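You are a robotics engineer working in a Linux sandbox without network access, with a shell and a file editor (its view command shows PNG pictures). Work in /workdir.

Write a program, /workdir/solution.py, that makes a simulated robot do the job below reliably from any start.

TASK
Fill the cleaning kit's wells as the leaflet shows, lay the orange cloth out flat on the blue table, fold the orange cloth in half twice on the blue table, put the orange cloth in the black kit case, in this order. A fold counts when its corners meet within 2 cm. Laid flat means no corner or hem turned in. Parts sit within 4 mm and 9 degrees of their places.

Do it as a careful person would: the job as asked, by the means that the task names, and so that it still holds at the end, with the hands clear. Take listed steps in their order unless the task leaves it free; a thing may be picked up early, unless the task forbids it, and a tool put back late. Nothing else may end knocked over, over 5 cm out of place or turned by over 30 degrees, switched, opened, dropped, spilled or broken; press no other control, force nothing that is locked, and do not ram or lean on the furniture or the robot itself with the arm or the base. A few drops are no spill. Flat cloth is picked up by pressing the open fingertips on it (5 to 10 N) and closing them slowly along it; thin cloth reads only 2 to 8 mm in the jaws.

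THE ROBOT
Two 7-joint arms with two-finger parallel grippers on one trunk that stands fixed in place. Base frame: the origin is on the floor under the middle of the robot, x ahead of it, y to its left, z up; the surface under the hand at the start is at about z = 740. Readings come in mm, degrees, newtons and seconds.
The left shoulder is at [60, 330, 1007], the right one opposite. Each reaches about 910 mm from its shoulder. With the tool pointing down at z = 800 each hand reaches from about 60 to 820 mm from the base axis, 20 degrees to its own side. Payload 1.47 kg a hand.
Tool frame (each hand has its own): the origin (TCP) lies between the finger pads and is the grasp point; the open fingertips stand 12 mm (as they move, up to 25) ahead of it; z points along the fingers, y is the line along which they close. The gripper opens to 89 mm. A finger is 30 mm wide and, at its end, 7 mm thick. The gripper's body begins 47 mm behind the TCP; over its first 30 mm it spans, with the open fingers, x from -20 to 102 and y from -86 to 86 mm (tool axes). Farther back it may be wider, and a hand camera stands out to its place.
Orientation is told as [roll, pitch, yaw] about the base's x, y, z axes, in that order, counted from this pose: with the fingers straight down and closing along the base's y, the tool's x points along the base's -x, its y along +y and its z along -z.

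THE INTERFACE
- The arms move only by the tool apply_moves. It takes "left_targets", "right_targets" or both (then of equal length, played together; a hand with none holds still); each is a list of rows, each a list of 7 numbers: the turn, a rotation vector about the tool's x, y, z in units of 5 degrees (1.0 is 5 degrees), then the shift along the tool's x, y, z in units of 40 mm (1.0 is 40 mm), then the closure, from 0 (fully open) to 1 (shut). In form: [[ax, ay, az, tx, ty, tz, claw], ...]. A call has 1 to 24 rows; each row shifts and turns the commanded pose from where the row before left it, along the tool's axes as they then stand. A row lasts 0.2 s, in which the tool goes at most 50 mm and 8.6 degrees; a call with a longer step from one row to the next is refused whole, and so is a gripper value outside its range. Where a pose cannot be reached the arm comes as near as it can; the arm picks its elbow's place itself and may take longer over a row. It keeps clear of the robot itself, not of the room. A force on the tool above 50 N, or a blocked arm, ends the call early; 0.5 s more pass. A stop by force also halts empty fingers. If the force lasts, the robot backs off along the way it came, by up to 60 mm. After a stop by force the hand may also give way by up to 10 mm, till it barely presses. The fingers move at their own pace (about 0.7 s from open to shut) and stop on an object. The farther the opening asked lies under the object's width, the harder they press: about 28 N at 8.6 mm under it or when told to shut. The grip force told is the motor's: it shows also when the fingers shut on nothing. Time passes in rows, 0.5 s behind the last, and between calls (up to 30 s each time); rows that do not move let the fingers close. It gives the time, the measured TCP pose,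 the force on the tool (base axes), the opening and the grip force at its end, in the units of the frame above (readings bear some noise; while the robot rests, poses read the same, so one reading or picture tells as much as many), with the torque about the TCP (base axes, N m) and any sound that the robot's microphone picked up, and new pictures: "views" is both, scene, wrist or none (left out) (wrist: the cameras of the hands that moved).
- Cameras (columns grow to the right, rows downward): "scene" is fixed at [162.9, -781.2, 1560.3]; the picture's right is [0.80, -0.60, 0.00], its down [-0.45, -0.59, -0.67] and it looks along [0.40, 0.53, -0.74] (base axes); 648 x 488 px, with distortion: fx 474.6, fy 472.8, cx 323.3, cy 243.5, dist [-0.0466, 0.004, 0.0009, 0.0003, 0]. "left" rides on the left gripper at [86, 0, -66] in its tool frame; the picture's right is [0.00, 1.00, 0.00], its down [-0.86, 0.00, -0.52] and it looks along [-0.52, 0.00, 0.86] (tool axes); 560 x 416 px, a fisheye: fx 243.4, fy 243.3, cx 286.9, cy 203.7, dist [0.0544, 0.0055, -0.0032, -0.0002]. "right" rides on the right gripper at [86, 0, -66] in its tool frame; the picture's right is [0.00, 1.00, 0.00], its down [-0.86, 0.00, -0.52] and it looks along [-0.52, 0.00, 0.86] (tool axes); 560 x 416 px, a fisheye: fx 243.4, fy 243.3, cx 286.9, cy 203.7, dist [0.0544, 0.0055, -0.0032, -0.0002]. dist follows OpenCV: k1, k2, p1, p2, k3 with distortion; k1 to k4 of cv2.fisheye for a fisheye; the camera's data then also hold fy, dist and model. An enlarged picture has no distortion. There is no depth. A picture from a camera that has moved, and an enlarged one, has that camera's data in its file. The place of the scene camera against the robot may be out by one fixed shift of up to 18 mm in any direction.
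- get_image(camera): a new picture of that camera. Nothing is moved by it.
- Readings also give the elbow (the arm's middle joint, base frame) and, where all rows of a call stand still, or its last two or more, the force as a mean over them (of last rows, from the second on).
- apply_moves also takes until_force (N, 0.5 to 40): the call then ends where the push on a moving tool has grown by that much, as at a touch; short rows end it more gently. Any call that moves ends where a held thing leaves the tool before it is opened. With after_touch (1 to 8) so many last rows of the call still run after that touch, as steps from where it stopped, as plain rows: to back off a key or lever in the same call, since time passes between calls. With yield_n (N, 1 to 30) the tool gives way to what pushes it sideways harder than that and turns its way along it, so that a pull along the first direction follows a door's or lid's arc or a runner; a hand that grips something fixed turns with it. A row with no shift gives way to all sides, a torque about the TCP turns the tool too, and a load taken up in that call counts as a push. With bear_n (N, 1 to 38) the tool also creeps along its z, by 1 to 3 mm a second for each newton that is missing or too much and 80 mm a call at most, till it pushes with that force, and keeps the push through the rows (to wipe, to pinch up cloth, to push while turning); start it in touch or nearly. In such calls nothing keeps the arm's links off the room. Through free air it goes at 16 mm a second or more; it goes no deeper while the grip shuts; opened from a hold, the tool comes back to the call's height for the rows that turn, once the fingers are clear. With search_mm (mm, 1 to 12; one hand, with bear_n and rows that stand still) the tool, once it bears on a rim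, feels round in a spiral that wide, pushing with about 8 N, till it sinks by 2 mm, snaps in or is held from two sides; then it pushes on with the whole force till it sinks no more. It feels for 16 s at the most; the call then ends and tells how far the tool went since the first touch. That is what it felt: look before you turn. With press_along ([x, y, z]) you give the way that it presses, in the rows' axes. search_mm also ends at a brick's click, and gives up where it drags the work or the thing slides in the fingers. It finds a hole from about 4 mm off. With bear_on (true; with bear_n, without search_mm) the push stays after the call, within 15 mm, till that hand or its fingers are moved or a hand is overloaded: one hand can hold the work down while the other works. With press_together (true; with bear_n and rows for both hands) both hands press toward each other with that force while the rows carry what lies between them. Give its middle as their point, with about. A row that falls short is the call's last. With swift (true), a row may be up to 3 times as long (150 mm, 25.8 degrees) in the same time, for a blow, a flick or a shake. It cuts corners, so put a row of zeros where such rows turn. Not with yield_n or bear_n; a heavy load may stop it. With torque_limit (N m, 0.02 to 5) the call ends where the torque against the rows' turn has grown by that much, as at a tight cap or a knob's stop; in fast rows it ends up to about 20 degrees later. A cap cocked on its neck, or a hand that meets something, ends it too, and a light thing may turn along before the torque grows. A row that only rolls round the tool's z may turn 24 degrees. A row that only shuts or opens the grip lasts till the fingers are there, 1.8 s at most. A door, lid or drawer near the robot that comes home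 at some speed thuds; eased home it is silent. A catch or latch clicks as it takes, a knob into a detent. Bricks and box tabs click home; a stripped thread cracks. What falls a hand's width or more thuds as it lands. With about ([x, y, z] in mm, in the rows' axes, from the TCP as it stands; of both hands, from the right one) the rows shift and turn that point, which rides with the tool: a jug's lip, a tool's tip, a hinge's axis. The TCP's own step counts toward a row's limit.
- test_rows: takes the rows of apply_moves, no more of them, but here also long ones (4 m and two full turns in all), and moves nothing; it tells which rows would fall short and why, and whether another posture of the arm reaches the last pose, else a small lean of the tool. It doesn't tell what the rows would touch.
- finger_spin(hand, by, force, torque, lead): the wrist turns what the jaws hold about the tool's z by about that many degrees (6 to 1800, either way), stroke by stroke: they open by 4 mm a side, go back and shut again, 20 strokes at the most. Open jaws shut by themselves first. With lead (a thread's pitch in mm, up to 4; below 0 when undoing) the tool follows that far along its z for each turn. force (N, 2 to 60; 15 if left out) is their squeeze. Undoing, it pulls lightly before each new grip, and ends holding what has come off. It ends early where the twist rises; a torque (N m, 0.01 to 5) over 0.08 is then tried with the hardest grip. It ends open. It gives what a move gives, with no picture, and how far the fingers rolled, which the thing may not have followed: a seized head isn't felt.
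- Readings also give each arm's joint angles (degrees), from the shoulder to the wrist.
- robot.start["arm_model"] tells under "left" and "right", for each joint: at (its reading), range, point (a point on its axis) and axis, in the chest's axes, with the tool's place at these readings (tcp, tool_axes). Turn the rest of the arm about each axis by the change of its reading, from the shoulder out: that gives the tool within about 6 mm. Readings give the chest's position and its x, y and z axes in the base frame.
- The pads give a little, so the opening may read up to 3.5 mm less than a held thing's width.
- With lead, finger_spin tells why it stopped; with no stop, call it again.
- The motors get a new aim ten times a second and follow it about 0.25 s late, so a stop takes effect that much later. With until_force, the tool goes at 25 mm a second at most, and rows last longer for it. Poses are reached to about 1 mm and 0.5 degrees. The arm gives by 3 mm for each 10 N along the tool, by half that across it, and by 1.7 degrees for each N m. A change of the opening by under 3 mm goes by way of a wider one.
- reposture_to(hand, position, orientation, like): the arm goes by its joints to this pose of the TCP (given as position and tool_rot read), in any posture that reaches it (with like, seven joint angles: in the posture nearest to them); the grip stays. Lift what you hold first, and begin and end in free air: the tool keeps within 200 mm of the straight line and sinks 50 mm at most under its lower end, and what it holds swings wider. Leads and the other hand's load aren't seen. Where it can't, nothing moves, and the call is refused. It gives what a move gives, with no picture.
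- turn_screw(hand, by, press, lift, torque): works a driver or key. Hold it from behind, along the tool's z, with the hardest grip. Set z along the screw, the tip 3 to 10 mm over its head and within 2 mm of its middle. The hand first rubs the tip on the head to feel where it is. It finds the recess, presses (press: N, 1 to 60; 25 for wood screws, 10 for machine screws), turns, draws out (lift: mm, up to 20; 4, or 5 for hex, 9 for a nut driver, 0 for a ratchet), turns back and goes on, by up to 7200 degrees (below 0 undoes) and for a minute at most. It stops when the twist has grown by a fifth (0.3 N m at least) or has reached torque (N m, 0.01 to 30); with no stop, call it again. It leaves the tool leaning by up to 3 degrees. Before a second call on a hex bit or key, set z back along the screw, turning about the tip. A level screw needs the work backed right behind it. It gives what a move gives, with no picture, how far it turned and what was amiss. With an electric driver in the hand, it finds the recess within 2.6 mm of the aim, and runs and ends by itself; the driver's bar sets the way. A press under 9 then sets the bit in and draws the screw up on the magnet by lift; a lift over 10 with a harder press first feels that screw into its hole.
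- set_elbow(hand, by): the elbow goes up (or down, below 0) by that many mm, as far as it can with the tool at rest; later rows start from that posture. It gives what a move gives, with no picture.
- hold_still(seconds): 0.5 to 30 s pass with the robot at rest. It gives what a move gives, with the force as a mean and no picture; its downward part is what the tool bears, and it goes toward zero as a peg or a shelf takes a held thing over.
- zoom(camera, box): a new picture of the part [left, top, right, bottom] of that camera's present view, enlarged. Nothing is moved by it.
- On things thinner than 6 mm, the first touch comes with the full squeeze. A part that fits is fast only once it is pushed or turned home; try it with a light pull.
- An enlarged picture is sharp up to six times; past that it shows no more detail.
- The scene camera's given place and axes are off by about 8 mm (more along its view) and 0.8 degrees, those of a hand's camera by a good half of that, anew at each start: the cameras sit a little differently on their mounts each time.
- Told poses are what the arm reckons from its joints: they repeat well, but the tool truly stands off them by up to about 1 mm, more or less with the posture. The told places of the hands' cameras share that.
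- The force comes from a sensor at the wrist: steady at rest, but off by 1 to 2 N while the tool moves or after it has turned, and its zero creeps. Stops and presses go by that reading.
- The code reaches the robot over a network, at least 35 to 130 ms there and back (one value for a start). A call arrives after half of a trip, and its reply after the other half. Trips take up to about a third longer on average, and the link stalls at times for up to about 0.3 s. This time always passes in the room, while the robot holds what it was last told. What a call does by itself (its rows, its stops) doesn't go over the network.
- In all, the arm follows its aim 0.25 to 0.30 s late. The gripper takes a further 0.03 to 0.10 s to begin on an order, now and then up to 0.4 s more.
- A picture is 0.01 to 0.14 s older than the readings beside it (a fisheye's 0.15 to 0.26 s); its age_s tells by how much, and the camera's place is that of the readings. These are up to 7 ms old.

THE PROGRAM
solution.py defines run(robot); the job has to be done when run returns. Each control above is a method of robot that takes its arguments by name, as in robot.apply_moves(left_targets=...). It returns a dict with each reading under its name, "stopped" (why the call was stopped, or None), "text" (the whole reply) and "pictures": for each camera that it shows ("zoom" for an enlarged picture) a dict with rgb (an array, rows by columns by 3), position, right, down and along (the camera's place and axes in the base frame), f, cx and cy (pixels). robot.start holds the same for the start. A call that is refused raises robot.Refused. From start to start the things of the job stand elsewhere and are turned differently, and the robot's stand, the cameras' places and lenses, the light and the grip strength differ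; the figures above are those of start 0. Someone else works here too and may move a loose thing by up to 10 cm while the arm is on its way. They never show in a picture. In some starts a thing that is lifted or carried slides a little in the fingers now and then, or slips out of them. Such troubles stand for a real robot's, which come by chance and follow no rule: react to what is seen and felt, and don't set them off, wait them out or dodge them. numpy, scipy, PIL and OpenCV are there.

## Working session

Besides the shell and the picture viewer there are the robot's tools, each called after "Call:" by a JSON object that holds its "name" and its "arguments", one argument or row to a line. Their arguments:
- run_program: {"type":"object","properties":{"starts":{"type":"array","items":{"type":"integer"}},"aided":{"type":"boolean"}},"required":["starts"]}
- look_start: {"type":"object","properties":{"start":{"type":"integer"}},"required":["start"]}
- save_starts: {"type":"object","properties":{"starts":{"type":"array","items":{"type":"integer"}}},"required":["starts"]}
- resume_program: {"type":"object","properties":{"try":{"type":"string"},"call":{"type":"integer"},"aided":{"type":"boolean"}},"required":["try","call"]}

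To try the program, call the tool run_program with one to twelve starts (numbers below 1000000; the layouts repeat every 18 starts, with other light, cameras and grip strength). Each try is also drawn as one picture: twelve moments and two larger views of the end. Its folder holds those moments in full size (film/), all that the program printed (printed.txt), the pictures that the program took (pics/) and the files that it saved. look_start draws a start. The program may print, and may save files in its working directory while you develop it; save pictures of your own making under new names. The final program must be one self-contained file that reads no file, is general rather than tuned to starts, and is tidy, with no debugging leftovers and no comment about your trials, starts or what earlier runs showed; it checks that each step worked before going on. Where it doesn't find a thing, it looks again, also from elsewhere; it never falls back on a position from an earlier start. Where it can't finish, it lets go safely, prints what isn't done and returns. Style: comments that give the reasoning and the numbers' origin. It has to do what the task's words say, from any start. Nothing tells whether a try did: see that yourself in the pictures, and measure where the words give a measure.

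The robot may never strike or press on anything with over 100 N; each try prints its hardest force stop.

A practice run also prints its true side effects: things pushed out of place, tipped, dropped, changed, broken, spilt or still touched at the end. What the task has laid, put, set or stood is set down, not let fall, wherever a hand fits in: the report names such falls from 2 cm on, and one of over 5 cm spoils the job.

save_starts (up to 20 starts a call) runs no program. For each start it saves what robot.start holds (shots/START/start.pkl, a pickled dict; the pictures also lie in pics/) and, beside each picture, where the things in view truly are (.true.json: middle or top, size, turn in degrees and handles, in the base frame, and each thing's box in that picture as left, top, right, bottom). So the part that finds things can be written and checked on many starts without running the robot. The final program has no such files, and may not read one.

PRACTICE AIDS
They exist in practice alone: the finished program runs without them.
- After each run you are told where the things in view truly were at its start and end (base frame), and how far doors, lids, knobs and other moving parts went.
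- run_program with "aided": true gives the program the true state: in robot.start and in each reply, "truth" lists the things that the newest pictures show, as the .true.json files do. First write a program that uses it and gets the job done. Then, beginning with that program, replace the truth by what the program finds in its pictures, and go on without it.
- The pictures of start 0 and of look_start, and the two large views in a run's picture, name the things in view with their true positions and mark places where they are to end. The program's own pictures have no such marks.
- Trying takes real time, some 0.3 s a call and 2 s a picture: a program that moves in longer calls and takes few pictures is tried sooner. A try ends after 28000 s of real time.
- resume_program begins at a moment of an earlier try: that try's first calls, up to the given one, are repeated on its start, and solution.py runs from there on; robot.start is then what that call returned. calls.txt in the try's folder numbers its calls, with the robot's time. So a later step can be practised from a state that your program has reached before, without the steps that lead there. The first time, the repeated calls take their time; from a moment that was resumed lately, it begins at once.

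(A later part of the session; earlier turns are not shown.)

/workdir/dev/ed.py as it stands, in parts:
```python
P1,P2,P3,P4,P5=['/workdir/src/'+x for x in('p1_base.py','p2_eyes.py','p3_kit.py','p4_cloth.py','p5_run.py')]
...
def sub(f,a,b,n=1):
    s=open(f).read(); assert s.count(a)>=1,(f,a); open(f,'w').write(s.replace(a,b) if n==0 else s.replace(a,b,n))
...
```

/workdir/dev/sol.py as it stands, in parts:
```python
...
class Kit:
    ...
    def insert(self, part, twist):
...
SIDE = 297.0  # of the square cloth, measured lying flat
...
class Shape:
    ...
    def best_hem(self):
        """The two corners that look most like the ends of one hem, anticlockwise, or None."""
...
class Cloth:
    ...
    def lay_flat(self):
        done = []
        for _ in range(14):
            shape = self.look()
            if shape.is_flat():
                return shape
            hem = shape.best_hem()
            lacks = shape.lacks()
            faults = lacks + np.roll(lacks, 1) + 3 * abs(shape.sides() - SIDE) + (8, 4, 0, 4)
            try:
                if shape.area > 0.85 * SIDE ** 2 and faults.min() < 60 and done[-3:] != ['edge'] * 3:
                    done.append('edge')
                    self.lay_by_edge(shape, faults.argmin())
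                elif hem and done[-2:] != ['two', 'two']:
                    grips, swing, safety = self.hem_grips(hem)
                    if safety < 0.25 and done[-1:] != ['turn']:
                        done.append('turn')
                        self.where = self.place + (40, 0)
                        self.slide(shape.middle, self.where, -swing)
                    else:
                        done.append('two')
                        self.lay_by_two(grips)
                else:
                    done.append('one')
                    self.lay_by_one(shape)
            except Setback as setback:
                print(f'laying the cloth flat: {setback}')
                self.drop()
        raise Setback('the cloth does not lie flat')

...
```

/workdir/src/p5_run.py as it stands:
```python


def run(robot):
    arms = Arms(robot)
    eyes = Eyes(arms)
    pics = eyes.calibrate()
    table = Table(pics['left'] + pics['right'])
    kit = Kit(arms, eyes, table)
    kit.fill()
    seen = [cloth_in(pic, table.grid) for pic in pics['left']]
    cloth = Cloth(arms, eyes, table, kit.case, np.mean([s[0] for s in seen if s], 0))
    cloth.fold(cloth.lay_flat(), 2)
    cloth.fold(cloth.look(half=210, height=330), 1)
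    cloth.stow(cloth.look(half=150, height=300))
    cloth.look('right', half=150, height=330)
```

```bash
cd /workdir && cat src/p3_kit.py
```

```text
# --------------------------------------------------------------------------------- kit

# The kit's sizes were triangulated from wrist pictures. The case's frame has its origin in
# the middle of the case and its first axis pointing from the tray to the wells.
CASE_HALF = np.array([140.0, 102.0])
TRAY_MIDDLE, TRAY_HALF = np.array([-36.0, 0.0]), 97.0
INSERT_MIDDLE, INSERT_HALF = np.array([100.5, 0.0]), np.array([38.0, 100.0])
FLOOR_Z, INSERT_Z, RIM_Z = TABLE_Z + 4, TABLE_Z + 28, TABLE_Z + 30

# half: of its footprint. grip: the TCP's height over its foot, which keeps the fingertips
# above the insert. mark: the colour that tells it from afar, with that patch's least and
# greatest area and its height. top: the colour and area of the patch in the middle of its top.
Part = namedtuple('Part', 'name round half height grip well mark mark_area mark_height top top_area')
PARTS = (  # in the leaflet's order
    Part('solvent bottle', True, (17, 17), 87, 61, (102, 62), 'cap blue', (140, 600), 81, 'cap blue', 250),
    Part('swab tube', True, (11.5, 11.5), 82, 63, (102, 2), 'amber', (110, 1900), 35, 'dark', 410),
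    Part('reel cleaner', False, (28, 14), 72, 62, (102, -60), 'green', (800, 6000), 36, 'white', 270),
)


def outline(middle, half, is_round=False):
    """Points some 4 mm apart round a circle or rectangle, and the outward normals there."""
    if is_round:
        normals = direction(np.arange(0, 360, 12))
        return middle + normals * half[0], normals
    points, normals = [], []
    for normal in direction(np.arange(0, 360, 90)):
        length = abs(left_of(normal)) @ half - 4
        for along in np.arange(-length, length + 1, 4):
            points.append(middle + normal * half + along * left_of(normal))
            normals.append(normal)
    return np.array(points), np.array(normals)


class Case(namedtuple('Case', 'xy yaw')):
    def point(self, local):
        return self.xy + turned(local, self.yaw)

    def distance(self, points):
        """How far the points lie outside the case."""
        return norm(np.maximum(abs(turned(points - self.xy, -self.yaw)) - CASE_HALF, 0))

    def fitted(self, pics, reach, only=None):
        """Fit the pale insert's edges, or with the yaw kept the rim of one part's well only."""
        rims = [outline(np.array(p.well), np.add(p.half, 0.6), p.round) for p in ([only] if only else PARTS)]
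        edges = [(p, -n) for p, n in rims] + ([] if only else [outline(INSERT_MIDDLE, INSERT_HALF)])
        local, darkward = (np.concatenate(e) for e in zip(*edges))
        case = self
        for span in (reach, reach / 2, 2.5):
            steps = np.arange(-span, span, 0.25)
            points, normals = case.point(local), turned(darkward, case.yaw)
            lines = at(points[:, None] + steps[:, None] * normals[:, None], INSERT_Z)
            pale = np.concatenate([map_coordinates(pic['rgb'].min(2).astype(float),
                                                   project(pic, lines).T[::-1], order=1, mode='nearest').T
                                   for pic in pics])
            drop = -gaussian_filter1d(pale, 2, order=1) / 0.25
            clear = drop.max(1) > 10  # grey levels per mm; the grain makes less than half of that
            if clear.mean() < 0.3:
                return None
            lever = np.radians(np.sum(left_of(points - case.xy) * normals, 1)) * (only is None)
            effect = np.tile(np.column_stack([normals, lever]), (len(pics), 1))[clear]
            found = steps[drop.argmax(1)][clear]
            change = robust_fit(lambda c: np.append(effect @ c - found, 0.01 * c), np.zeros(3))
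            case = Case(case.xy + change[:2], case.yaw + change[2])
        return case if np.sum(abs(effect @ change - found) < 1.5) > 0.35 * len(clear) else None


def find_case(pics, centre):
    """Match a dark tray beside a pale insert, with table all round, at every place and yaw."""
    grid = Grid(centre, 400, 4.0)
    seen = np.maximum(sum(grid.seen(pic, INSERT_Z).astype(np.float32) for pic in pics), 1)
    shares = [sum(grid.share(pic, colour, INSERT_Z) for pic in pics) / seen
              for colour in ('dark', 'white', 'table')]
    best, case = 0.2, None
    for yaw in range(0, 360, 5):
        local = turned(Grid((0, 0), 200, grid.cell).xy, -yaw)
        outside = np.max(abs(local) - CASE_HALF, -1)
        zones = (np.all(abs(local - TRAY_MIDDLE) < TRAY_HALF, -1),
                 np.all(abs(local - INSERT_MIDDLE) < INSERT_HALF, -1), (outside > 4) & (outside < 24))
        score = np.prod([cv2.filter2D(share, -1, zone / zone.sum(), borderType=cv2.BORDER_CONSTANT)
                         for share, zone in zip(shares, zones)], 0)
        if score.max() > best:
            best, case = score.max(), Case(grid.xy.reshape(-1, 2)[score.argmax()], yaw)
    return case and case.fitted(pics, 14)


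def find_mark(pics, part):
    """Triangulate the part's mark. The drawings on the leaflet are too small to pass for it."""
    sightings = []
    for number, pic in enumerate(pics):
        mask = cv2.morphologyEx(coloured(pic['rgb'], part.mark).astype(np.uint8), cv2.MORPH_OPEN, disc(1))
        _, _, stats, middles = cv2.connectedComponentsWithStats(cv2.morphologyEx(mask, cv2.MORPH_CLOSE, disc(5)))
        for label in np.argsort(-stats[1:, cv2.CC_STAT_AREA])[:6] + 1:
            way = rays(pic, middles[label])
            solid_angle = stats[label, cv2.CC_STAT_AREA] * (way @ pic['along']) ** 3 / pic['f'] ** 2
            sightings.append((number, pic['position'], np.eye(3) - np.outer(way, way), solid_angle))
    best, mark = 0.0, None
    for group in (*combinations(sightings, 2), *combinations(sightings, 3)):
        numbers, origins, across, solid_angles = (np.array(column) for column in zip(*group))
        if len(set(numbers)) < len(group):
            continue
        point = np.linalg.lstsq(across.sum(0), np.einsum('nij,nj->i', across, origins), rcond=None)[0]
        miss = norm(np.einsum('nij,nj->ni', across, point - origins)).max()
        areas = solid_angles * norm(point - origins) ** 2
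        fits = (miss < 10 and -5 < point[2] - TABLE_Z < 125 and areas.min() > 0.2 * part.mark_area[0]
                and part.mark_area[0] < areas.max() < part.mark_area[1])
        score = np.sqrt(areas).sum() * (1 - miss / 30)
        if fits and score > best:
            best, mark = score, point
    return mark


def patch_near(grid, mask, xy, area):
    """The middle and the heading of the nearest patch of about that area, if there is one."""
    count, labels, stats, _ = cv2.connectedComponentsWithStats(mask.astype(np.uint8))
    patches = [grid.xy[labels == label] for label in range(1, count)
               if 0.55 < stats[label, cv2.CC_STAT_AREA] * grid.cell ** 2 / area < 2.2]
    if not patches:
        return None
    points = min(patches, key=lambda p: norm(p.mean(0) - xy))
    return points.mean(0), heading(np.linalg.eigh(np.cov(points.T))[1][:, 1])


class Table:
    """Where the table top is free: places that some picture shows bare or under the cloth."""

    def __init__(self, pics):
        self.grid = Grid((550, 50), 640, 4.0)
        self.free = np.zeros(self.grid.xy.shape[:2], bool)
        self.add(pics)

    def add(self, pics):
        for pic in pics:
            self.free |= self.grid.share(pic, 'table') + self.grid.share(pic, 'orange') > 0.5

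    def clearance(self, case):
        """A map of the distance to the table's edge and the leaflet; case and parts don't count."""
        free = (self.free | (case.distance(self.grid.xy) < 20)).astype(np.uint8)
        free = cv2.morphologyEx(cv2.medianBlur(free, 5), cv2.MORPH_CLOSE, disc(10))
        return cv2.distanceTransform(free, cv2.DIST_L2, 5) * self.grid.cell


class Kit:
    """Stands the three parts in their wells with the right hand."""
    HAND = 'right'
    SEARCH = np.array([(560, -180), (520, -360), (560, 20), (660, -220)], float)  # covers its reach

    def __init__(self, arms, eyes, table):
        self.arms, self.eyes, self.table = arms, eyes, table
        self.case, self.marks = None, {}

    def survey(self):
        """Find the case and the parts afresh, since any of them may have been moved."""
        pics, case, self.marks = [], None, {}
        for centre in self.SEARCH:
            pics = pics[-2:] + self.eyes.views(self.HAND, centre, 330)
            self.table.add(pics[-3:])
            case = case or find_case(pics[-3:], centre)
            for part in PARTS:
                mark = None if part in self.marks else find_mark(pics, part)
                if mark is not None:
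                    self.marks[part] = mark
            if case and len(self.marks) == len(PARTS):
                break
        if not case:
            raise Setback('the kit case is not to be seen')
        self.case = case

    def seated(self, part):
        return part in self.marks and norm(self.marks[part][:2] - self.case.point(part.well)) < 18

    def fill(self):
        self.arms.park(OTHER[self.HAND])
        for _ in range(12):
            self.survey()
            missing = [part for part in PARTS if not self.seated(part)]
            found = [part for part in missing if part in self.marks]
            if not found:
                break
            try:
                self.insert(found[0], self.pick(found[0]))
            except Setback as setback:
                print(f'{found[0].name}: {setback}')
                self.put_back(found[0])
        if missing:
            raise Setback('not in its well: ' + ', '.join(part.name for part in missing))

    def top(self, part, xy):
        """The middle and heading of the part's top, as the camera sees it from where it is."""
        z = self.foot(xy) + part.height
        pic, grid = self.eyes.shot(self.HAND, square(xy, 45, z)), Grid(xy, 45, 0.3)
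        mask = cv2.morphologyEx(grid.share(pic, part.top, z), cv2.MORPH_OPEN, disc(8)) > 0.5
        found = patch_near(grid, mask, xy, part.top_area)
        if not found:
            raise Setback('it is no longer where it was seen')
        return found

    def still_there(self, part, xy):
        """Whether the part's colour shows where it should, and hardly anywhere else near by."""
        levels = (self.foot(xy), self.foot(xy) + part.height)
        pic = self.eyes.shot(self.HAND, np.vstack([square(xy, 45, z) for z in levels]))
        ring = outline(xy, [norm(part.half)], True)[0]
        hull = cv2.convexHull(project(pic, np.vstack([at(ring, z) for z in levels])).astype(np.int32))
        mask = coloured(pic['rgb'], part.mark)
        inside = cv2.fillConvexPoly(np.zeros(mask.shape, np.uint8), hull, 1) & mask
        return inside.mean() > max(0.003, 0.7 * mask.mean())

    def foot(self, xy):
        """The height of what a part at xy stands on."""
        if self.case.distance(xy) > 0:
            return TABLE_Z
        on_insert = turned(xy - self.case.xy, -self.case.yaw)[0] > INSERT_MIDDLE[0] - INSERT_HALF[0]
        return INSERT_Z if on_insert else FLOOR_Z

    def room(self, part, xy, yaw, gap):
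        """How much room the hand has there, counted up to 20 mm."""
        # In the hand's own plan: the knuckles stand 30 outside the pads, the camera 102 to one side.
        knuckles = xy + turned(outline(np.zeros(2), np.array([15, gap / 2 + 30]))[0], yaw)
        body = xy + turned([(-102, 20), (-102, -20), (45, 0)], yaw)
        room = self.table.grid.read(self.table.clearance(self.case), np.vstack([knuckles, body])).min()
        for other, mark in self.marks.items():
            if other != part:
                room = min(room, norm(knuckles - mark[:2]).min() - other.half[0])
        return min(room, 20.0)

    def pick(self, part):
        """Lift the part. Gives the hand's yaw against the part's long side."""
        arms, hand = self.arms, self.HAND
        xy = self.marks[part][:2]
        foot = self.foot(xy)
        for _ in range(3):  # from straight above, an error of height doesn't shift the top
            arms.travel({hand: self.eyes.over(hand, xy, foot - TABLE_Z + 225, tilt=0)})
            before, (xy, long_side) = xy, self.top(part, xy)
            if norm(xy - before) < 6:
                break
        # Each grip is a yaw and the width that it closes on; the jaws open 9 mm wider a side.
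        if part.round:
            grips = [(yaw, 2 * part.half[0]) for yaw in range(75, 286, 15)]
        else:
            grips = [(180 + wrap(long_side + turn, 180), 2 * half) for turn, half in zip((90, 0), part.half)]
        yaw, width = max(grips, key=lambda g: self.room(part, xy, g[0], g[1] + 18) - abs(g[0] - 180) / 40 - g[1] / 8)
        arms.travel({hand: pose(at(xy, foot + part.height + 38), yaw)}, gaps={hand: width + 18})
        if not self.still_there(part, xy):
            raise Setback('it was moved')
        arms.move({hand: pose(at(xy, foot + part.grip), yaw)}, step=10, until_force=6)
        arms.grip({hand: 0})
        if abs(arms.gap(hand) - width + 1) > 5:
            arms.grip({hand: width + 18})
            raise Setback('the fingers did not close on it')
        arms.move({hand: arms.shifted(hand, z=TABLE_Z + 105 - foot)}, step=25)  # clears the seated bottle by 14
        return yaw - long_side

    def insert(self, part, twist):
        arms, hand = self.arms, self.HAND

        def yaw():
            return 180.0 if part.round else 180 + wrap(self.case.yaw + twist + 45, 180) - 45

        for _ in range(3):
            well = self.case.point(part.well)
            above = self.eyes.over(hand, well, 0, yaw(), tilt=0)
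            above[2] = TABLE_Z + 105 + part.grip
            arms.move({hand: above}, step=30)
            pic = self.eyes.shot(hand, square(well, 110, INSERT_Z))
            case = self.case.fitted([pic], 10)
            case = case and case.fitted([pic], 3, only=part)
            if not case:
                raise Setback('the case is no longer where it was seen')
            self.case = case
            if norm(case.point(part.well) - well) < 6:
                break
        well = self.case.point(part.well)
        arms.move({hand: [pose(at(well, above[2]), yaw()), pose(at(well, INSERT_Z + part.grip + 16), yaw())]}, step=25)
        home = FLOOR_Z + part.grip
        for _ in range(8):
            free = arms.torque(hand)
            arms.feel({hand: pose(at(well, home - 12), yaw())}, step=3, until_force=4)
            arms.grip({hand: 0}, rows=4, bear_n=7)
            if arms.tcp(hand)[2] < home + 12:
                return self.let_go()
            # It stands on the rim. The torque tells on which side, and the play is about 1.5 mm.
            contact = left_of((arms.torque(hand) - free)[:2])
            well = well - 1.3 * unit(contact)
            arms.move({hand: pose(at(well, arms.tcp(hand)[2] + 6), yaw())})
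        raise Setback('it did not go into its well')

    def let_go(self):
        self.arms.grip({self.HAND: self.arms.gap(self.HAND) + 14})
        self.arms.move({self.HAND: self.arms.shifted(self.HAND, z=70)}, step=20)

    def put_back(self, part):
        """After a setback, stand what the hand still holds where it came from."""
        arms, hand = self.arms, self.HAND
        if arms.opening[hand] < 1 and arms.gap(hand) > 10:
            xy, yaw = self.marks[part][:2], arms.pose(hand)[3]
            z = self.foot(xy) + part.grip
            arms.travel({hand: pose(at(xy, z + 25), yaw)}, height=TABLE_Z + 105 + part.grip, step=30)
            arms.feel({hand: pose(at(xy, z - 10), yaw)}, step=3, until_force=4)
            self.let_go()
```

```bash
cd /workdir && cat build.sh dev/B dev/S dev/C dev/ed.py dev/watch.py dev/shim.py dev/x.py dev/e4.py dev/t4.py
```

```text
#!/bin/bash
cd /workdir; cat src/p[1-5]_*.py > dev/sol.py
if [ "$1" = final ]; then cp dev/sol.py solution.py; else cat dev/sol.py $1 dev/shim.py > solution.py; fi
python3 -m py_compile solution.py; python3 -m pyflakes dev/sol.py 2>/dev/null; wc -l dev/sol.py
#!/bin/bash
cd /workdir; cat dev/x.py $1 > dev/_e.py; ./build.sh dev/_e.py; date
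#!/usr/bin/env python3
# summary of a batch: steps and true corner state after each
import sys,glob,re,numpy as np,itertools as it
for d in sorted(glob.glob(f'/workdir/runs/{sys.argv[1]}*'),key=lambda d:(d.split('/')[-1][:3],int(d.split('start')[-1]))):
    out=[]; step='heap'; clock=0; skip=fresh=0
    for l in open(d+'/log.txt'):
        w=l.split()
        if not w: continue
        if w[0].isdigit() and re.match(r'[\d.]+$',w[1]): clock=w[1]
        if w[:2]==['STEP','slide'] and fresh: skip=1
        elif w[0]=='SHAPE' and skip: skip=0
        elif w[0]=='STEP': fresh=1; step=w[1].replace('lay_by_','').replace('fold_','')+'@'+w[2]
        elif w[0] in('PRINT','REFUSED','VARIANT','NOTE'): out.append('<'+l.strip()[len(w[0])+1:][:110].replace('laying the cloth flat: ','').replace('the cloth is not in the fingers','miss')+'>')
        elif w[0] in('CRASH','WATCH'): out.append('!!'+(l.split('Setback:')[-1].strip() if 'Setback:' in l else l.strip()[-300:]))
        elif w[0]=='SHAPE':
            m=re.search(r'sides (.*) lack (.*) K (.*)',l); sides,lack,K=[eval(x) for x in m.groups()]
            j=lambda v:','.join('%d'%round(x) for x in v)
            t=f'{step}:'; fresh=0
            K=np.reshape(K,(4,3)).astype(float) if K else None
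            if step[:4] in('once','agai','stow','tidy'):
                t+=f' s{j(sides)}'
                if K is not None:
                    D=np.linalg.norm(K[:,None]-K,axis=2)
                    if step[:4]=='once':
                        p=min((((0,1),(3,2)),((0,3),(1,2))),key=lambda p:D[p[0]]+D[p[1]]); t+=''.join(f' {a}-{b}({j(K[a]-K[b])})' for a,b in p)
                    else:
                        b=K[:,2].argmin(); t+=''.join(f' {i}({j(K[i]-K[b])})' for i in np.argsort(K[:,2],kind='stable')[1:])+f' MAX {D.max():.0f}'
            elif step!='heap':
                t+=f' {float(w[2]):.2f}'
                if float(w[2])>.88: t+=f' l{j(lack)}'+(f' z{j(K[:,2]-740)}' if K is not None else '')
            if step!='heap': out.append(t)
    print(d.split('/')[-1].replace('_start','/'),f'{float(clock):.0f}s',' | '.join(out))
#!/bin/bash
# C run pattern : only calls where the cloth moved, compact
/workdir/dev/L $1 "${2:-.}" 900 | sed -E 's/\|(solv|swab|reel|black)[^|]*//g; s/\{[^}]*\} //; s/, /,/g; s/\|orange//; s/ F\[[^]]*\]//g; s/ +/ /g' | cut -c1-${3:-220}
P1,P2,P3,P4,P5=['/workdir/src/'+x for x in('p1_base.py','p2_eyes.py','p3_kit.py','p4_cloth.py','p5_run.py')]
import re
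def sub(f,a,b,n=1):
    s=open(f).read(); assert s.count(a)>=1,(f,a); open(f,'w').write(s.replace(a,b) if n==0 else s.replace(a,b,n))
def fn(f,name,new):
    "replace the def of that name"
    s=open(f).read(); m=re.search(r'^( *)def '+name+r'\(',s,re.M); assert m,name
    ind=len(m.group(1)); e=re.compile(r'\n\n+(?= {0,%d}\S)|\n*\Z'%ind).search(s,m.end())
    open(f,'w').write(s[:m.start()]+new.strip('\n')+s[e.start():] if new else s[:m.start()]+s[e.end():])
def _w(r,s):
    _log('SURVEY case',_f(s.case.xy,1),round(s.case.yaw,1),{p.name[:4]:_f(m) for p,m in s.marks.items()},[int(s.seated(p)) for p in PARTS])
_watch(Kit,'survey',_w)
def _w(r,s,part,xy):
    t=_TRUTH.get(part.name); _log('TOP',part.name,_f(r[0],1),round(r[1],1),t and (_f(r[0]-t['centre'][:2],1),round(wrap(r[1]-t['yaw'],180),1)))
_watch(Kit,'top',_w)
def _w(r,s): _log('CAL',{h:(_f(s.mount[h],2),_f(s.gain[h],2)) for h in HANDS}); _keep('cal',(s.mount,s.gain))
_watch(Eyes,'calibrate',_w)
_sys.path.insert(0,'/workdir/dev')
exec(open('/workdir/dev/draw.py').read(),globals())
def _w(r,s,pics,grid):
    t=_TRUTH.get('orange cloth'); _keep('shape',(pics,grid.xy[len(grid.xy)//2,len(grid.xy)//2].copy(),len(grid.xy)//2,t))
    _snap('shape',draw_shape(s,pics,t))
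    K=np.array(t['own_corners'])[:,:2] if t else np.zeros((4,2)); q=s.quad()
    _log('SHAPE area %.3f'%(s.area/SIDE**2),t and t['lies_open'],'corners',[(_f(c.xy),round(c.quality,2).item(),int(norm(K-c.xy).argmin()),int(norm(K-c.xy).min())) for c in s.corners()[:5]],'sides',_f(norm(q-np.roll(q,1,0))),'lack',_f([-s.depth(c) for c in q]),'K',t and _f(t['own_corners']))
_watch(Shape,'__init__',_w)
def _w(r,s,*a): _log('PLACE',s.place); _keep('ctx',(s.eyes.mount,s.eyes.gain,s.table.free,tuple(s.case)))
_watch(Cloth,'__init__',_w)

_watch(globals(),'near_edge',lambda r,p,g,e:_log('EDGE %.1f'%r))
def _pre(name):
    fn=getattr(Cloth,name)
    def wrapped(*a,**k): _log('STEP',name if name!='fold' else 'fold_once' if a[1].area>6e4 else 'fold_again',_CALL[0]); return fn(*a,**k)
    setattr(Cloth,name,wrapped)
for _n in ('lay_by_one','lay_by_two','smooth','lay_by_edge','fold','slide','stow'):
    if hasattr(Cloth,_n): _pre(_n)


# ---- development shim (not part of the final file)
import os as _os, pickle as _pickle, sys as _sys, time as _time, traceback as _tb, builtins as _bi
_LOG=None; _N=[0]; _TRUTH={}; _CALL=[0]
def _log(*a):
    global _LOG
    _LOG=_LOG or open('log.txt','a'); _bi.print(*a,file=_LOG,flush=True)
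def print(*a): _log('PRINT',*a)
def _f(v,n=0): return np.round(np.asarray(v,float),n).tolist() if n else [int(round(x)) for x in np.ravel(v)]
def _keep(name,obj):
    _os.makedirs('my',exist_ok=True); _pickle.dump(obj,open(f'my/{_CALL[0]:03d}_{name}.pkl','wb'))
def _snap(name,rgb):
    _os.makedirs('my',exist_ok=True); cv2.imwrite(f'my/{_CALL[0]:03d}_{name}.jpg',np.ascontiguousarray(rgb[...,::-1]))
class _Spy:
    def __init__(s,r): s._r=r; s.start=r.start; s.Refused=r.Refused
    def __getattr__(s,name):
        fn=getattr(s._r,name)
        def call(**k):
            who='>'.join([f.name for f in _tb.extract_stack()[:-1] if f.filename.endswith('solution.py') and f.name not in('run','play','feel','move','call','wrapped','<module>','<lambda>','<listcomp>')][-3:])
            try: r=fn(**k)
            except Exception as e: _log('REFUSED',who,name,e); raise
            _CALL[0]+=1
            t=''
            for x in r.get('truth',[]):
                if 'centre' not in x: continue
                v=(_f(x['own_corners']),x.get('lies_open')) if 'own_corners' in x else (_f(x['centre']),x.get('yaw'),x.get('tilt'))
                old=_TRUTH.get(x['name']); _TRUTH[x['name']]=dict(x,v=v,call=_CALL[0])
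                if old and old['v']!=v: t+=f" |{x['name'][:6]} {v}"
            if 'left_position' in r:
                hs=[h for h in HANDS if h+'_targets' in k or k.get('hand')==h]
                o={a:b for a,b in k.items() if a in('until_force','bear_n','search_mm')}
                ex=[l.replace('the force on the tool changed by as much as was asked','touch').split('; the comm')[0][:260] for l in r['text'].split('\n') if l and not l.startswith(('left_','right_','left joints','right joints','chest','clock','truth'))]
                _log(_CALL[0],r['clock'],who,o or '',*[f"{h[0]}{_f(r[h+'_position'])}{_f(r[h+'_tool_rot'])} g{r[h+'_finger_gap']} F{_f(r[h+'_ft_force'])}"+(str(r[h+'_torque']) if 'insert' in who else '') for h in hs],ex or '',t)
            elif t: _log(_CALL[0],who,t)
            return r
        return call
def _watch(owner,name,after):
    fn=owner[name] if isinstance(owner,dict) else getattr(owner,name)
    def wrapped(*a,**k):
        r=fn(*a,**k)
        try: after(r,*a,**k)
        except Exception: _log('WATCH',_tb.format_exc())
        return r
    if isinstance(owner,dict): owner[name]=wrapped
    else: setattr(owner,name,wrapped)
_run=run
def run(robot):
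    exec(open('/workdir/dev/watch.py').read(),globals())
    try: _run(_Spy(robot))
    except Exception: _log("CRASH",_tb.format_exc()[-700:].replace("\n"," ¦ "))
    _log('END')

def true_corners(arms=None):
    t=_TRUTH['orange cloth']; K=np.array(t['own_corners'],float); m=K.mean(0)
    return K
def side_pic(arms,eyes,hand,xy,yaw,name,half=110,dist=230,h=130):
    # oblique close-up: camera stands toward -direction(yaw) ... looks along direction(yaw)
    q=eyes.over(hand,np.asarray(xy[:2])-dist*direction(yaw),h+60,yaw,tilt=-15)
    arms.travel({hand:q},gaps={hand:89})
    _snap(name,eyes.shot(hand,square(xy,half))['rgb'])
def scene_pic(robot,xy,name,half=170,z=TABLE_Z):
    p=robot.get_image(camera='scene')['pictures']['scene'] if 'SC' not in globals() else SC
    globals()['SC']=p
    px=project(dict(p,model=None),np.vstack([square(xy,half),square(xy,half*0.5,z)]))
    box=[int(v) for v in (*np.clip(px.min(0),0,[600,440]),*np.clip(px.max(0),20,[648,488]))]
    _snap(name,robot.zoom(camera='scene',box=box)['pictures']['zoom']['rgb'])
def ridge(arms,grips,gap):
    goals={h:pose(at(xy,TABLE_Z+12+tip_length(gap)),yaw) for h,(xy,yaw) in grips.items()}
    arms.travel({h:q+[0,0,20,0,0,0] for h,q in goals.items()},gaps=dict.fromkeys(grips,gap))
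    arms.move(goals,step=10)
    arms.grip(dict.fromkeys(grips,gap),rows=8,bear_n=6)
    arms.grip(dict.fromkeys(grips,0),rows=12,bear_n=7)
    arms.grip(dict.fromkeys(grips,0))
def restore(robot,name):
    import glob
    arms=Arms(robot); eyes=Eyes(arms)
    eyes.mount,eyes.gain,free,case=_pickle.load(open(glob.glob(f'/workdir/runs/{name}/my/*ctx.pkl')[0],'rb'))
    table=Table([]); table.free=free
    return arms,eyes,Cloth(arms,eyes,table,Case(*case),np.array([500.,100.]))
def old_shape(name,call):
    pics,c,half,t=_pickle.load(open(f'/workdir/runs/{name}/my/{call:03d}_shape.pkl','rb')); return Shape(pics,Grid(c,half))
def variant():
    import fcntl
    with open('/workdir/dev/queue','r+') as f:
        fcntl.flock(f,fcntl.LOCK_EX); L=f.read().strip().split('\n'); f.seek(0); f.truncate(); f.write('\n'.join(L[1:]))
    _log('VARIANT',L[0]); return eval('dict('+L[0]+')')

def run(robot):
    arms,eyes,cloth=restore(robot,'030_start17'); cloth.edge=280; cloth.lane=230
    _watch(Cloth,'take',lambda r,s,g:[_snap('held'+h,robot.get_image(camera=h)['pictures'][h]['rgb']) for h in g])
    cloth.fold(old_shape('030_start17',137),2)
    cloth.fold(cloth.look(half=210,height=330),1)
    cloth.stow(cloth.look(half=150,height=300))
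    cloth.look('right',half=150,height=330)
import sys,pickle,glob; sys.path.insert(0,'dev')
from sol import *
exec(open('dev/draw.py').read())
from mont import mont
ims=[]
for f in sorted(sum([glob.glob(p) for p in sys.argv[1:]],[])):
    pics,c,half,t=pickle.load(open(f,'rb')); s=Shape(pics,Grid(c,half)); K=np.array(t['own_corners'])[:,:2]
    print(f[5:],'%.2f'%(s.area/SIDE**2),[(round(k.quality,2).item(),int(norm(K-k.xy).argmin()),int(norm(K-k.xy).min()),k.along) for k in s.corners()[:5] if k.quality>0.03][:0],(lambda h:h and [(int(norm(K-k.xy).argmin()),int(norm(K-k.xy).min())) for k in h])(s.best_hem()))
    ims.append(draw_shape(s,pics,t))
mont(ims[:12],'pics/a.png',4,400)
```

```bash
cd /workdir && python3 - <<'E'
import sys; sys.path.insert(0,'dev')
from ed import *
sub(P4,"            hem = shape.best_hem()\n","            hem = shape.area > 0.35 * SIDE ** 2 and shape.best_hem()  # a heap shows only false ones\n")
E
./build.sh
```

```text
1240 dev/sol.py
```

Call:
{"name": "run_program", "arguments": {
  "starts": [0,1,2,3,4,5,7,8,9,11,12,17],
  "aided": true
}}

```text
start 0: the program ran to its end; ended at 532 s after 289 calls; force stops 0; side effects: kit cloth is still touched; picture: runs/034_start0/film.png
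truly, at the start (base frame, mm): solvent bottle middle [653.0, -310.0, 784.0], turned 165.0 degrees; swab tube middle [674.0, -152.0, 781.0], turned 86.0 degrees; reel cleaner middle [671.0, -207.0, 776.0], turned -148.0 degrees; orange cloth middle [622.0, 219.0, 757.0], its own corners [[572.0, 295.0, 746.0], [615.0, 216.0, 741.0], [558.0, 186.0, 757.0], [682.0, 321.0, 741.0]], 26% lying open; blue table top [680.0, 50.0, 740.0], turned -90.0 degrees; black kit case top [490.0, -204.0, 744.0], turned -90.0 degrees; black kit case middle [490.0, -240.0, 755.0], turned -90.0 degrees
truly, at the end (base frame, mm): solvent bottle middle [550.0, -345.0, 787.0], turned -165.0 degrees; swab tube middle [490.0, -345.0, 785.0], turned 176.0 degrees; reel cleaner middle [428.0, -345.0, 780.0], turned -90.0 degrees; orange cloth middle [559.0, 146.0, 744.0], its own corners [[730.0, 129.0, 741.0], [590.0, 329.0, 742.0], [369.0, 143.0, 741.0], [556.0, -8.0, 741.0]], 78% lying open; blue table top [680.0, 50.0, 740.0], turned -90.0 degrees; black kit case top [489.0, -205.0, 744.0], turned -90.0 degrees; leaflet middle [857.0, -239.0, 873.0], turned -83.0 degrees

start 1: the program ran to its end; ended at 429 s after 224 calls; force stops 0; side effects: none; picture: runs/034_start1/film.png
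truly, at the start (base frame, mm): solvent bottle middle [537.0, -41.0, 784.0], turned 46.0 degrees; swab tube middle [670.0, -228.0, 781.0], turned -96.0 degrees; reel cleaner middle [629.0, -166.0, 776.0], turned -54.0 degrees; orange cloth middle [458.0, 291.0, 760.0], its own corners [[374.0, 351.0, 745.0], [448.0, 292.0, 741.0], [411.0, 231.0, 757.0], [523.0, 401.0, 741.0]], 26% lying open; blue table top [630.0, 50.0, 740.0], turned -90.0 degrees; black kit case top [440.0, -204.0, 744.0], turned -90.0 degrees
truly, at the end (base frame, mm): solvent bottle middle [500.0, -344.0, 787.0], turned 46.0 degrees; swab tube middle [439.0, -344.0, 785.0], turned -21.0 degrees; reel cleaner middle [378.0, -342.0, 780.0], turned -91.0 degrees; orange cloth middle [442.0, -193.0, 751.0], its own corners [[370.0, -125.0, 751.0], [371.0, -123.0, 745.0], [371.0, -131.0, 754.0], [370.0, -126.0, 753.0]], 25% lying open; blue table top [630.0, 50.0, 740.0], turned -90.0 degrees; black kit case top [439.0, -204.0, 744.0], turned -90.0 degrees; black kit case middle [439.0, -241.0, 755.0], turned -90.0 degrees

start 2: the program ran to its end; ended at 667 s after 348 calls; force stops 0; side effects: none; picture: runs/034_start2/film.png
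truly, at the start (base frame, mm): solvent bottle middle [680.0, -24.0, 784.0], turned 11.0 degrees; swab tube middle [710.0, -333.0, 781.0], turned -45.0 degrees; reel cleaner middle [627.0, -67.0, 776.0], turned 90.0 degrees; orange cloth middle [570.0, 229.0, 762.0], its own corners [[528.0, 309.0, 748.0], [550.0, 232.0, 742.0], [522.0, 230.0, 758.0], [668.0, 296.0, 741.0]], 24% lying open; blue table top [680.0, 100.0, 740.0], turned -90.0 degrees; black kit case top [490.0, -154.0, 744.0], turned -90.0 degrees; black kit case middle [490.0, -190.0, 755.0], turned -90.0 degrees; leaflet middle [875.0, -181.0, 873.0], turned -91.0 degrees
truly, at the end (base frame, mm): solvent bottle middle [552.0, -291.0, 787.0], turned -19.0 degrees; swab tube middle [493.0, -293.0, 785.0], turned 14.0 degrees; reel cleaner middle [430.0, -292.0, 780.0], turned 89.0 degrees; orange cloth middle [578.0, 186.0, 747.0], its own corners [[752.0, 224.0, 743.0], [514.0, 320.0, 753.0], [400.0, 108.0, 741.0], [685.0, 70.0, 741.0]], 65% lying open; blue table top [680.0, 100.0, 740.0], turned -90.0 degrees; black kit case top [490.0, -154.0, 744.0], turned -90.0 degrees; black kit case middle [490.0, -190.0, 755.0], turned -90.0 degrees

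start 3: the program ran to its end; ended at 677 s after 347 calls; force stops 0; side effects: none; picture: runs/034_start3/film.png
truly, at the start (base frame, mm): solvent bottle middle [631.0, -355.0, 784.0], turned 75.0 degrees; swab tube middle [706.0, -317.0, 781.0], turned -6.0 degrees; reel cleaner middle [725.0, -165.0, 776.0], turned 62.0 degrees; orange cloth middle [508.0, 220.0, 761.0], its own corners [[413.0, 243.0, 752.0], [482.0, 205.0, 743.0], [539.0, 124.0, 784.0], [545.0, 347.0, 741.0]], 28% lying open; blue table top [680.0, 0.0, 740.0], turned -90.0 degrees; black kit case top [490.0, -254.0, 744.0], turned -90.0 degrees
truly, at the end (base frame, mm): solvent bottle middle [553.0, -392.0, 787.0], turned 76.0 degrees; swab tube middle [492.0, -392.0, 785.0], turned 54.0 degrees; reel cleaner middle [430.0, -392.0, 780.0], turned -90.0 degrees; orange cloth middle [499.0, -237.0, 753.0], its own corners [[426.0, -179.0, 748.0], [435.0, -201.0, 748.0], [425.0, -178.0, 746.0], [427.0, -183.0, 752.0]], 22% lying open; blue table top [680.0, 0.0, 740.0], turned -90.0 degrees; black kit case top [490.0, -254.0, 744.0], turned -90.0 degrees; black kit case middle [490.0, -290.0, 755.0], turned -90.0 degrees

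start 4: the program ran to its end; ended at 311 s after 172 calls; force stops 0; side effects: kit cloth is still touched; picture: runs/034_start4/film.png
truly, at the start (base frame, mm): solvent bottle middle [627.0, 14.0, 784.0], turned 64.0 degrees; swab tube middle [694.0, -134.0, 781.0], turned -88.0 degrees; reel cleaner middle [501.0, -49.0, 776.0], turned -50.0 degrees; orange cloth middle [490.0, 271.0, 760.0], its own corners [[418.0, 324.0, 754.0], [483.0, 266.0, 741.0], [466.0, 242.0, 796.0], [532.0, 374.0, 741.0]], 28% lying open; blue table top [630.0, 50.0, 740.0], turned -90.0 degrees; black kit case top [440.0, -204.0, 744.0], turned -90.0 degrees
truly, at the end (base frame, mm): solvent bottle middle [503.0, -341.0, 787.0], turned 64.0 degrees; swab tube middle [441.0, -342.0, 785.0], turned 2.0 degrees; reel cleaner middle [380.0, -343.0, 780.0], turned -90.0 degrees; orange cloth middle [504.0, 113.0, 746.0], its own corners [[666.0, 117.0, 741.0], [508.0, -44.0, 741.0], [334.0, 67.0, 747.0], [452.0, 280.0, 748.0]], 70% lying open; blue table top [630.0, 50.0, 740.0], turned -90.0 degrees; black kit case top [440.0, -204.0, 744.0], turned -90.0 degrees; leaflet middle [850.0, -222.0, 873.0], turned -88.0 degrees

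start 5: the program ran to its end; ended at 470 s after 241 calls; force stops 0; side effects: none; picture: runs/034_start5/film.png
truly, at the start (base frame, mm): solvent bottle middle [693.0, -269.0, 784.0], turned -67.0 degrees; swab tube middle [524.0, -36.0, 781.0], turned 71.0 degrees; reel cleaner middle [626.0, -447.0, 776.0], turned 17.0 degrees; orange cloth middle [603.0, 328.0, 761.0], its own corners [[553.0, 406.0, 751.0], [573.0, 321.0, 742.0], [526.0, 288.0, 741.0], [687.0, 381.0, 741.0]], 22% lying open; blue table top [680.0, 50.0, 740.0], turned -90.0 degrees; black kit case top [490.0, -204.0, 744.0], turned -90.0 degrees
truly, at the end (base frame, mm): solvent bottle middle [554.0, -340.0, 787.0], turned -7.0 degrees; swab tube middle [494.0, -342.0, 785.0], turned 71.0 degrees; reel cleaner middle [431.0, -341.0, 780.0], turned -91.0 degrees; orange cloth middle [538.0, -188.0, 765.0], its own corners [[426.0, -170.0, 757.0], [500.0, -174.0, 745.0], [516.0, -210.0, 745.0], [425.0, -128.0, 762.0]], 24% lying open; blue table top [680.0, 50.0, 740.0], turned -90.0 degrees; black kit case top [491.0, -203.0, 744.0], turned -90.0 degrees; black kit case middle [491.0, -240.0, 755.0], turned -90.0 degrees

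start 7: the program ran to its end; ended at 632 s after 360 calls; force stops 0; side effects: none; picture: runs/034_start7/film.png
truly, at the start (base frame, mm): solvent bottle middle [596.0, -453.0, 784.0], turned -128.0 degrees; swab tube middle [600.0, -164.0, 781.0], turned -80.0 degrees; reel cleaner middle [660.0, -323.0, 776.0], turned -153.0 degrees; orange cloth middle [560.0, 223.0, 760.0], its own corners [[465.0, 248.0, 745.0], [535.0, 204.0, 743.0], [538.0, 180.0, 763.0], [597.0, 333.0, 741.0]], 28% lying open; blue table top [630.0, 0.0, 740.0], turned -90.0 degrees; black kit case top [440.0, -254.0, 744.0], turned -90.0 degrees; black kit case middle [440.0, -290.0, 755.0], turned -90.0 degrees; leaflet middle [827.0, -327.0, 873.0], turned -97.0 degrees
truly, at the end (base frame, mm): solvent bottle middle [502.0, -391.0, 787.0], turned -120.0 degrees; swab tube middle [443.0, -392.0, 785.0], turned -79.0 degrees; reel cleaner middle [380.0, -393.0, 780.0], turned 90.0 degrees; orange cloth middle [402.0, 251.0, 744.0], its own corners [[527.0, 362.0, 741.0], [520.0, 140.0, 741.0], [253.0, 120.0, 729.0], [325.0, 398.0, 749.0]], 79% lying open; blue table top [630.0, 0.0, 740.0], turned -90.0 degrees; black kit case top [440.0, -254.0, 744.0], turned -90.0 degrees; black kit case middle [440.0, -290.0, 755.0], turned -90.0 degrees

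start 8: the program ran to its end; ended at 488 s after 264 calls; force stops 0; side effects: none; picture: runs/034_start8/film.png
truly, at the start (base frame, mm): solvent bottle middle [619.0, -145.0, 784.0], turned -22.0 degrees; swab tube middle [497.0, 12.0, 781.0], turned 122.0 degrees; reel cleaner middle [627.0, -321.0, 776.0], turned -85.0 degrees; orange cloth middle [477.0, 284.0, 760.0], its own corners [[394.0, 337.0, 751.0], [457.0, 282.0, 741.0], [451.0, 176.0, 742.0], [566.0, 378.0, 741.0]], 30% lying open; blue table top [580.0, 50.0, 740.0], turned -90.0 degrees; black kit case top [390.0, -204.0, 744.0], turned -90.0 degrees; black kit case middle [390.0, -240.0, 755.0], turned -90.0 degrees; leaflet middle [783.0, -254.0, 873.0], turned -94.0 degrees
truly, at the end (base frame, mm): solvent bottle middle [451.0, -345.0, 787.0], turned -82.0 degrees; swab tube middle [393.0, -345.0, 785.0], turned 122.0 degrees; reel cleaner middle [329.0, -343.0, 780.0], turned -90.0 degrees; orange cloth middle [448.0, 147.0, 745.0], its own corners [[276.0, 69.0, 741.0], [407.0, 255.0, 741.0], [575.0, 282.0, 742.0], [554.0, -3.0, 755.0]], 76% lying open; blue table top [580.0, 50.0, 740.0], turned -90.0 degrees; black kit case top [391.0, -205.0, 744.0], turned -90.0 degrees; black kit case middle [390.0, -242.0, 755.0], turned -90.0 degrees; leaflet middle [783.0, -254.0, 873.0], turned -94.0 degrees

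start 9: the program ran to its end; ended at 617 s after 320 calls; force stops 0; side effects: none; picture: runs/034_start9/film.png
truly, at the start (base frame, mm): solvent bottle middle [554.0, -192.0, 784.0], turned -25.0 degrees; swab tube middle [607.0, -64.0, 781.0], turned 113.0 degrees; reel cleaner middle [578.0, 102.0, 776.0], turned 12.0 degrees; orange cloth middle [485.0, 337.0, 759.0], its own corners [[421.0, 406.0, 751.0], [480.0, 346.0, 741.0], [425.0, 300.0, 745.0], [563.0, 425.0, 741.0]], 27% lying open; blue table top [580.0, 150.0, 740.0], turned -90.0 degrees; black kit case top [390.0, -104.0, 744.0], turned -90.0 degrees
truly, at the end (base frame, mm): solvent bottle middle [453.0, -243.0, 787.0], turned -70.0 degrees; swab tube middle [392.0, -242.0, 785.0], turned 39.0 degrees; reel cleaner middle [329.0, -242.0, 780.0], turned -91.0 degrees; orange cloth middle [444.0, 228.0, 743.0], its own corners [[591.0, 353.0, 741.0], [521.0, 102.0, 747.0], [383.0, 83.0, 743.0], [390.0, 361.0, 743.0]], 75% lying open; blue table top [580.0, 150.0, 740.0], turned -90.0 degrees; black kit case top [390.0, -104.0, 744.0], turned -90.0 degrees; black kit case middle [390.0, -140.0, 755.0], turned -90.0 degrees; leaflet middle [770.0, -97.0, 873.0], turned -96.0 degrees

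start 11: the program ran to its end; ended at 674 s after 354 calls; force stops 0; side effects: none; picture: runs/034_start11/film.png
truly, at the start (base frame, mm): solvent bottle middle [543.0, 54.0, 784.0], turned -87.0 degrees; swab tube middle [616.0, 94.0, 781.0], turned -34.0 degrees; reel cleaner middle [638.0, -83.0, 776.0], turned -155.0 degrees; orange cloth middle [465.0, 390.0, 759.0], its own corners [[398.0, 460.0, 741.0], [461.0, 399.0, 741.0], [403.0, 354.0, 751.0], [546.0, 485.0, 741.0]], 26% lying open; blue table top [580.0, 150.0, 740.0], turned -90.0 degrees; black kit case top [407.0, -246.0, 744.0], turned 1.0 degrees; black kit case middle [444.0, -245.0, 755.0], turned 1.0 degrees
truly, at the end (base frame, mm): solvent bottle middle [518.0, -182.0, 787.0], turned -69.0 degrees; swab tube middle [526.0, -241.0, 785.0], turned -48.0 degrees; reel cleaner middle [535.0, -302.0, 780.0], turned -172.0 degrees; orange cloth middle [457.0, 105.0, 746.0], its own corners [[311.0, 3.0, 750.0], [544.0, -19.0, 753.0], [597.0, 156.0, 741.0], [407.0, 228.0, 741.0]], 65% lying open; blue table top [580.0, 150.0, 740.0], turned -90.0 degrees; black kit case top [390.0, -265.0, 744.0], turned 9.0 degrees; black kit case middle [426.0, -259.0, 755.0], turned 9.0 degrees; leaflet middle [799.0, -99.0, 873.0], turned -88.0 degrees

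start 12: the program ran to its end; ended at 673 s after 340 calls; force stops 0; side effects: none; picture: runs/034_start12/film.png
truly, at the start (base frame, mm): solvent bottle middle [794.0, -396.0, 784.0], turned -179.0 degrees; swab tube middle [676.0, -80.0, 781.0], turned 154.0 degrees; reel cleaner middle [739.0, -269.0, 776.0], turned -77.0 degrees; orange cloth middle [608.0, 244.0, 763.0], its own corners [[561.0, 323.0, 760.0], [554.0, 251.0, 743.0], [529.0, 212.0, 741.0], [677.0, 309.0, 741.0]], 21% lying open; blue table top [730.0, 50.0, 740.0], turned -90.0 degrees; black kit case top [540.0, -204.0, 744.0], turned -90.0 degrees
truly, at the end (base frame, mm): solvent bottle middle [601.0, -342.0, 787.0], turned -129.0 degrees; swab tube middle [542.0, -341.0, 785.0], turned 154.0 degrees; reel cleaner middle [479.0, -341.0, 780.0], turned -91.0 degrees; orange cloth middle [546.0, -181.0, 754.0], its own corners [[469.0, -123.0, 749.0], [469.0, -122.0, 747.0], [472.0, -119.0, 745.0], [473.0, -127.0, 750.0]], 24% lying open; blue table top [730.0, 50.0, 740.0], turned -90.0 degrees; black kit case top [539.0, -203.0, 744.0], turned -90.0 degrees; black kit case middle [539.0, -240.0, 755.0], turned -90.0 degrees

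start 17: the program ran to its end; ended at 631 s after 320 calls; force stops 0; side effects: none; picture: runs/034_start17/film.png
truly, at the start (base frame, mm): solvent bottle middle [636.0, -43.0, 784.0], turned 52.0 degrees; swab tube middle [583.0, -204.0, 781.0], turned 61.0 degrees; reel cleaner middle [641.0, -145.0, 776.0], turned -114.0 degrees; orange cloth middle [522.0, 184.0, 758.0], its own corners [[458.0, 257.0, 741.0], [483.0, 198.0, 741.0], [522.0, 52.0, 741.0], [607.0, 278.0, 741.0]], 34% lying open; blue table top [630.0, 0.0, 740.0], turned -90.0 degrees; black kit case top [440.0, -254.0, 744.0], turned -90.0 degrees; black kit case middle [440.0, -290.0, 755.0], turned -90.0 degrees; leaflet middle [791.0, -152.0, 873.0], turned -94.0 degrees
truly, at the end (base frame, mm): solvent bottle middle [502.0, -392.0, 787.0], turned 126.0 degrees; swab tube middle [442.0, -393.0, 785.0], turned 16.0 degrees; reel cleaner middle [380.0, -392.0, 780.0], turned 91.0 degrees; orange cloth middle [528.0, 85.0, 745.0], its own corners [[332.0, 153.0, 742.0], [510.0, -48.0, 754.0], [697.0, 20.0, 745.0], [608.0, 225.0, 741.0]], 71% lying open; blue table top [630.0, 0.0, 740.0], turned -90.0 degrees; black kit case top [440.0, -254.0, 744.0], turned -90.0 degrees; black kit case middle [440.0, -290.0, 755.0], turned -90.0 degrees; leaflet middle [791.0, -152.0, 873.0], turned -94.0 degrees
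```

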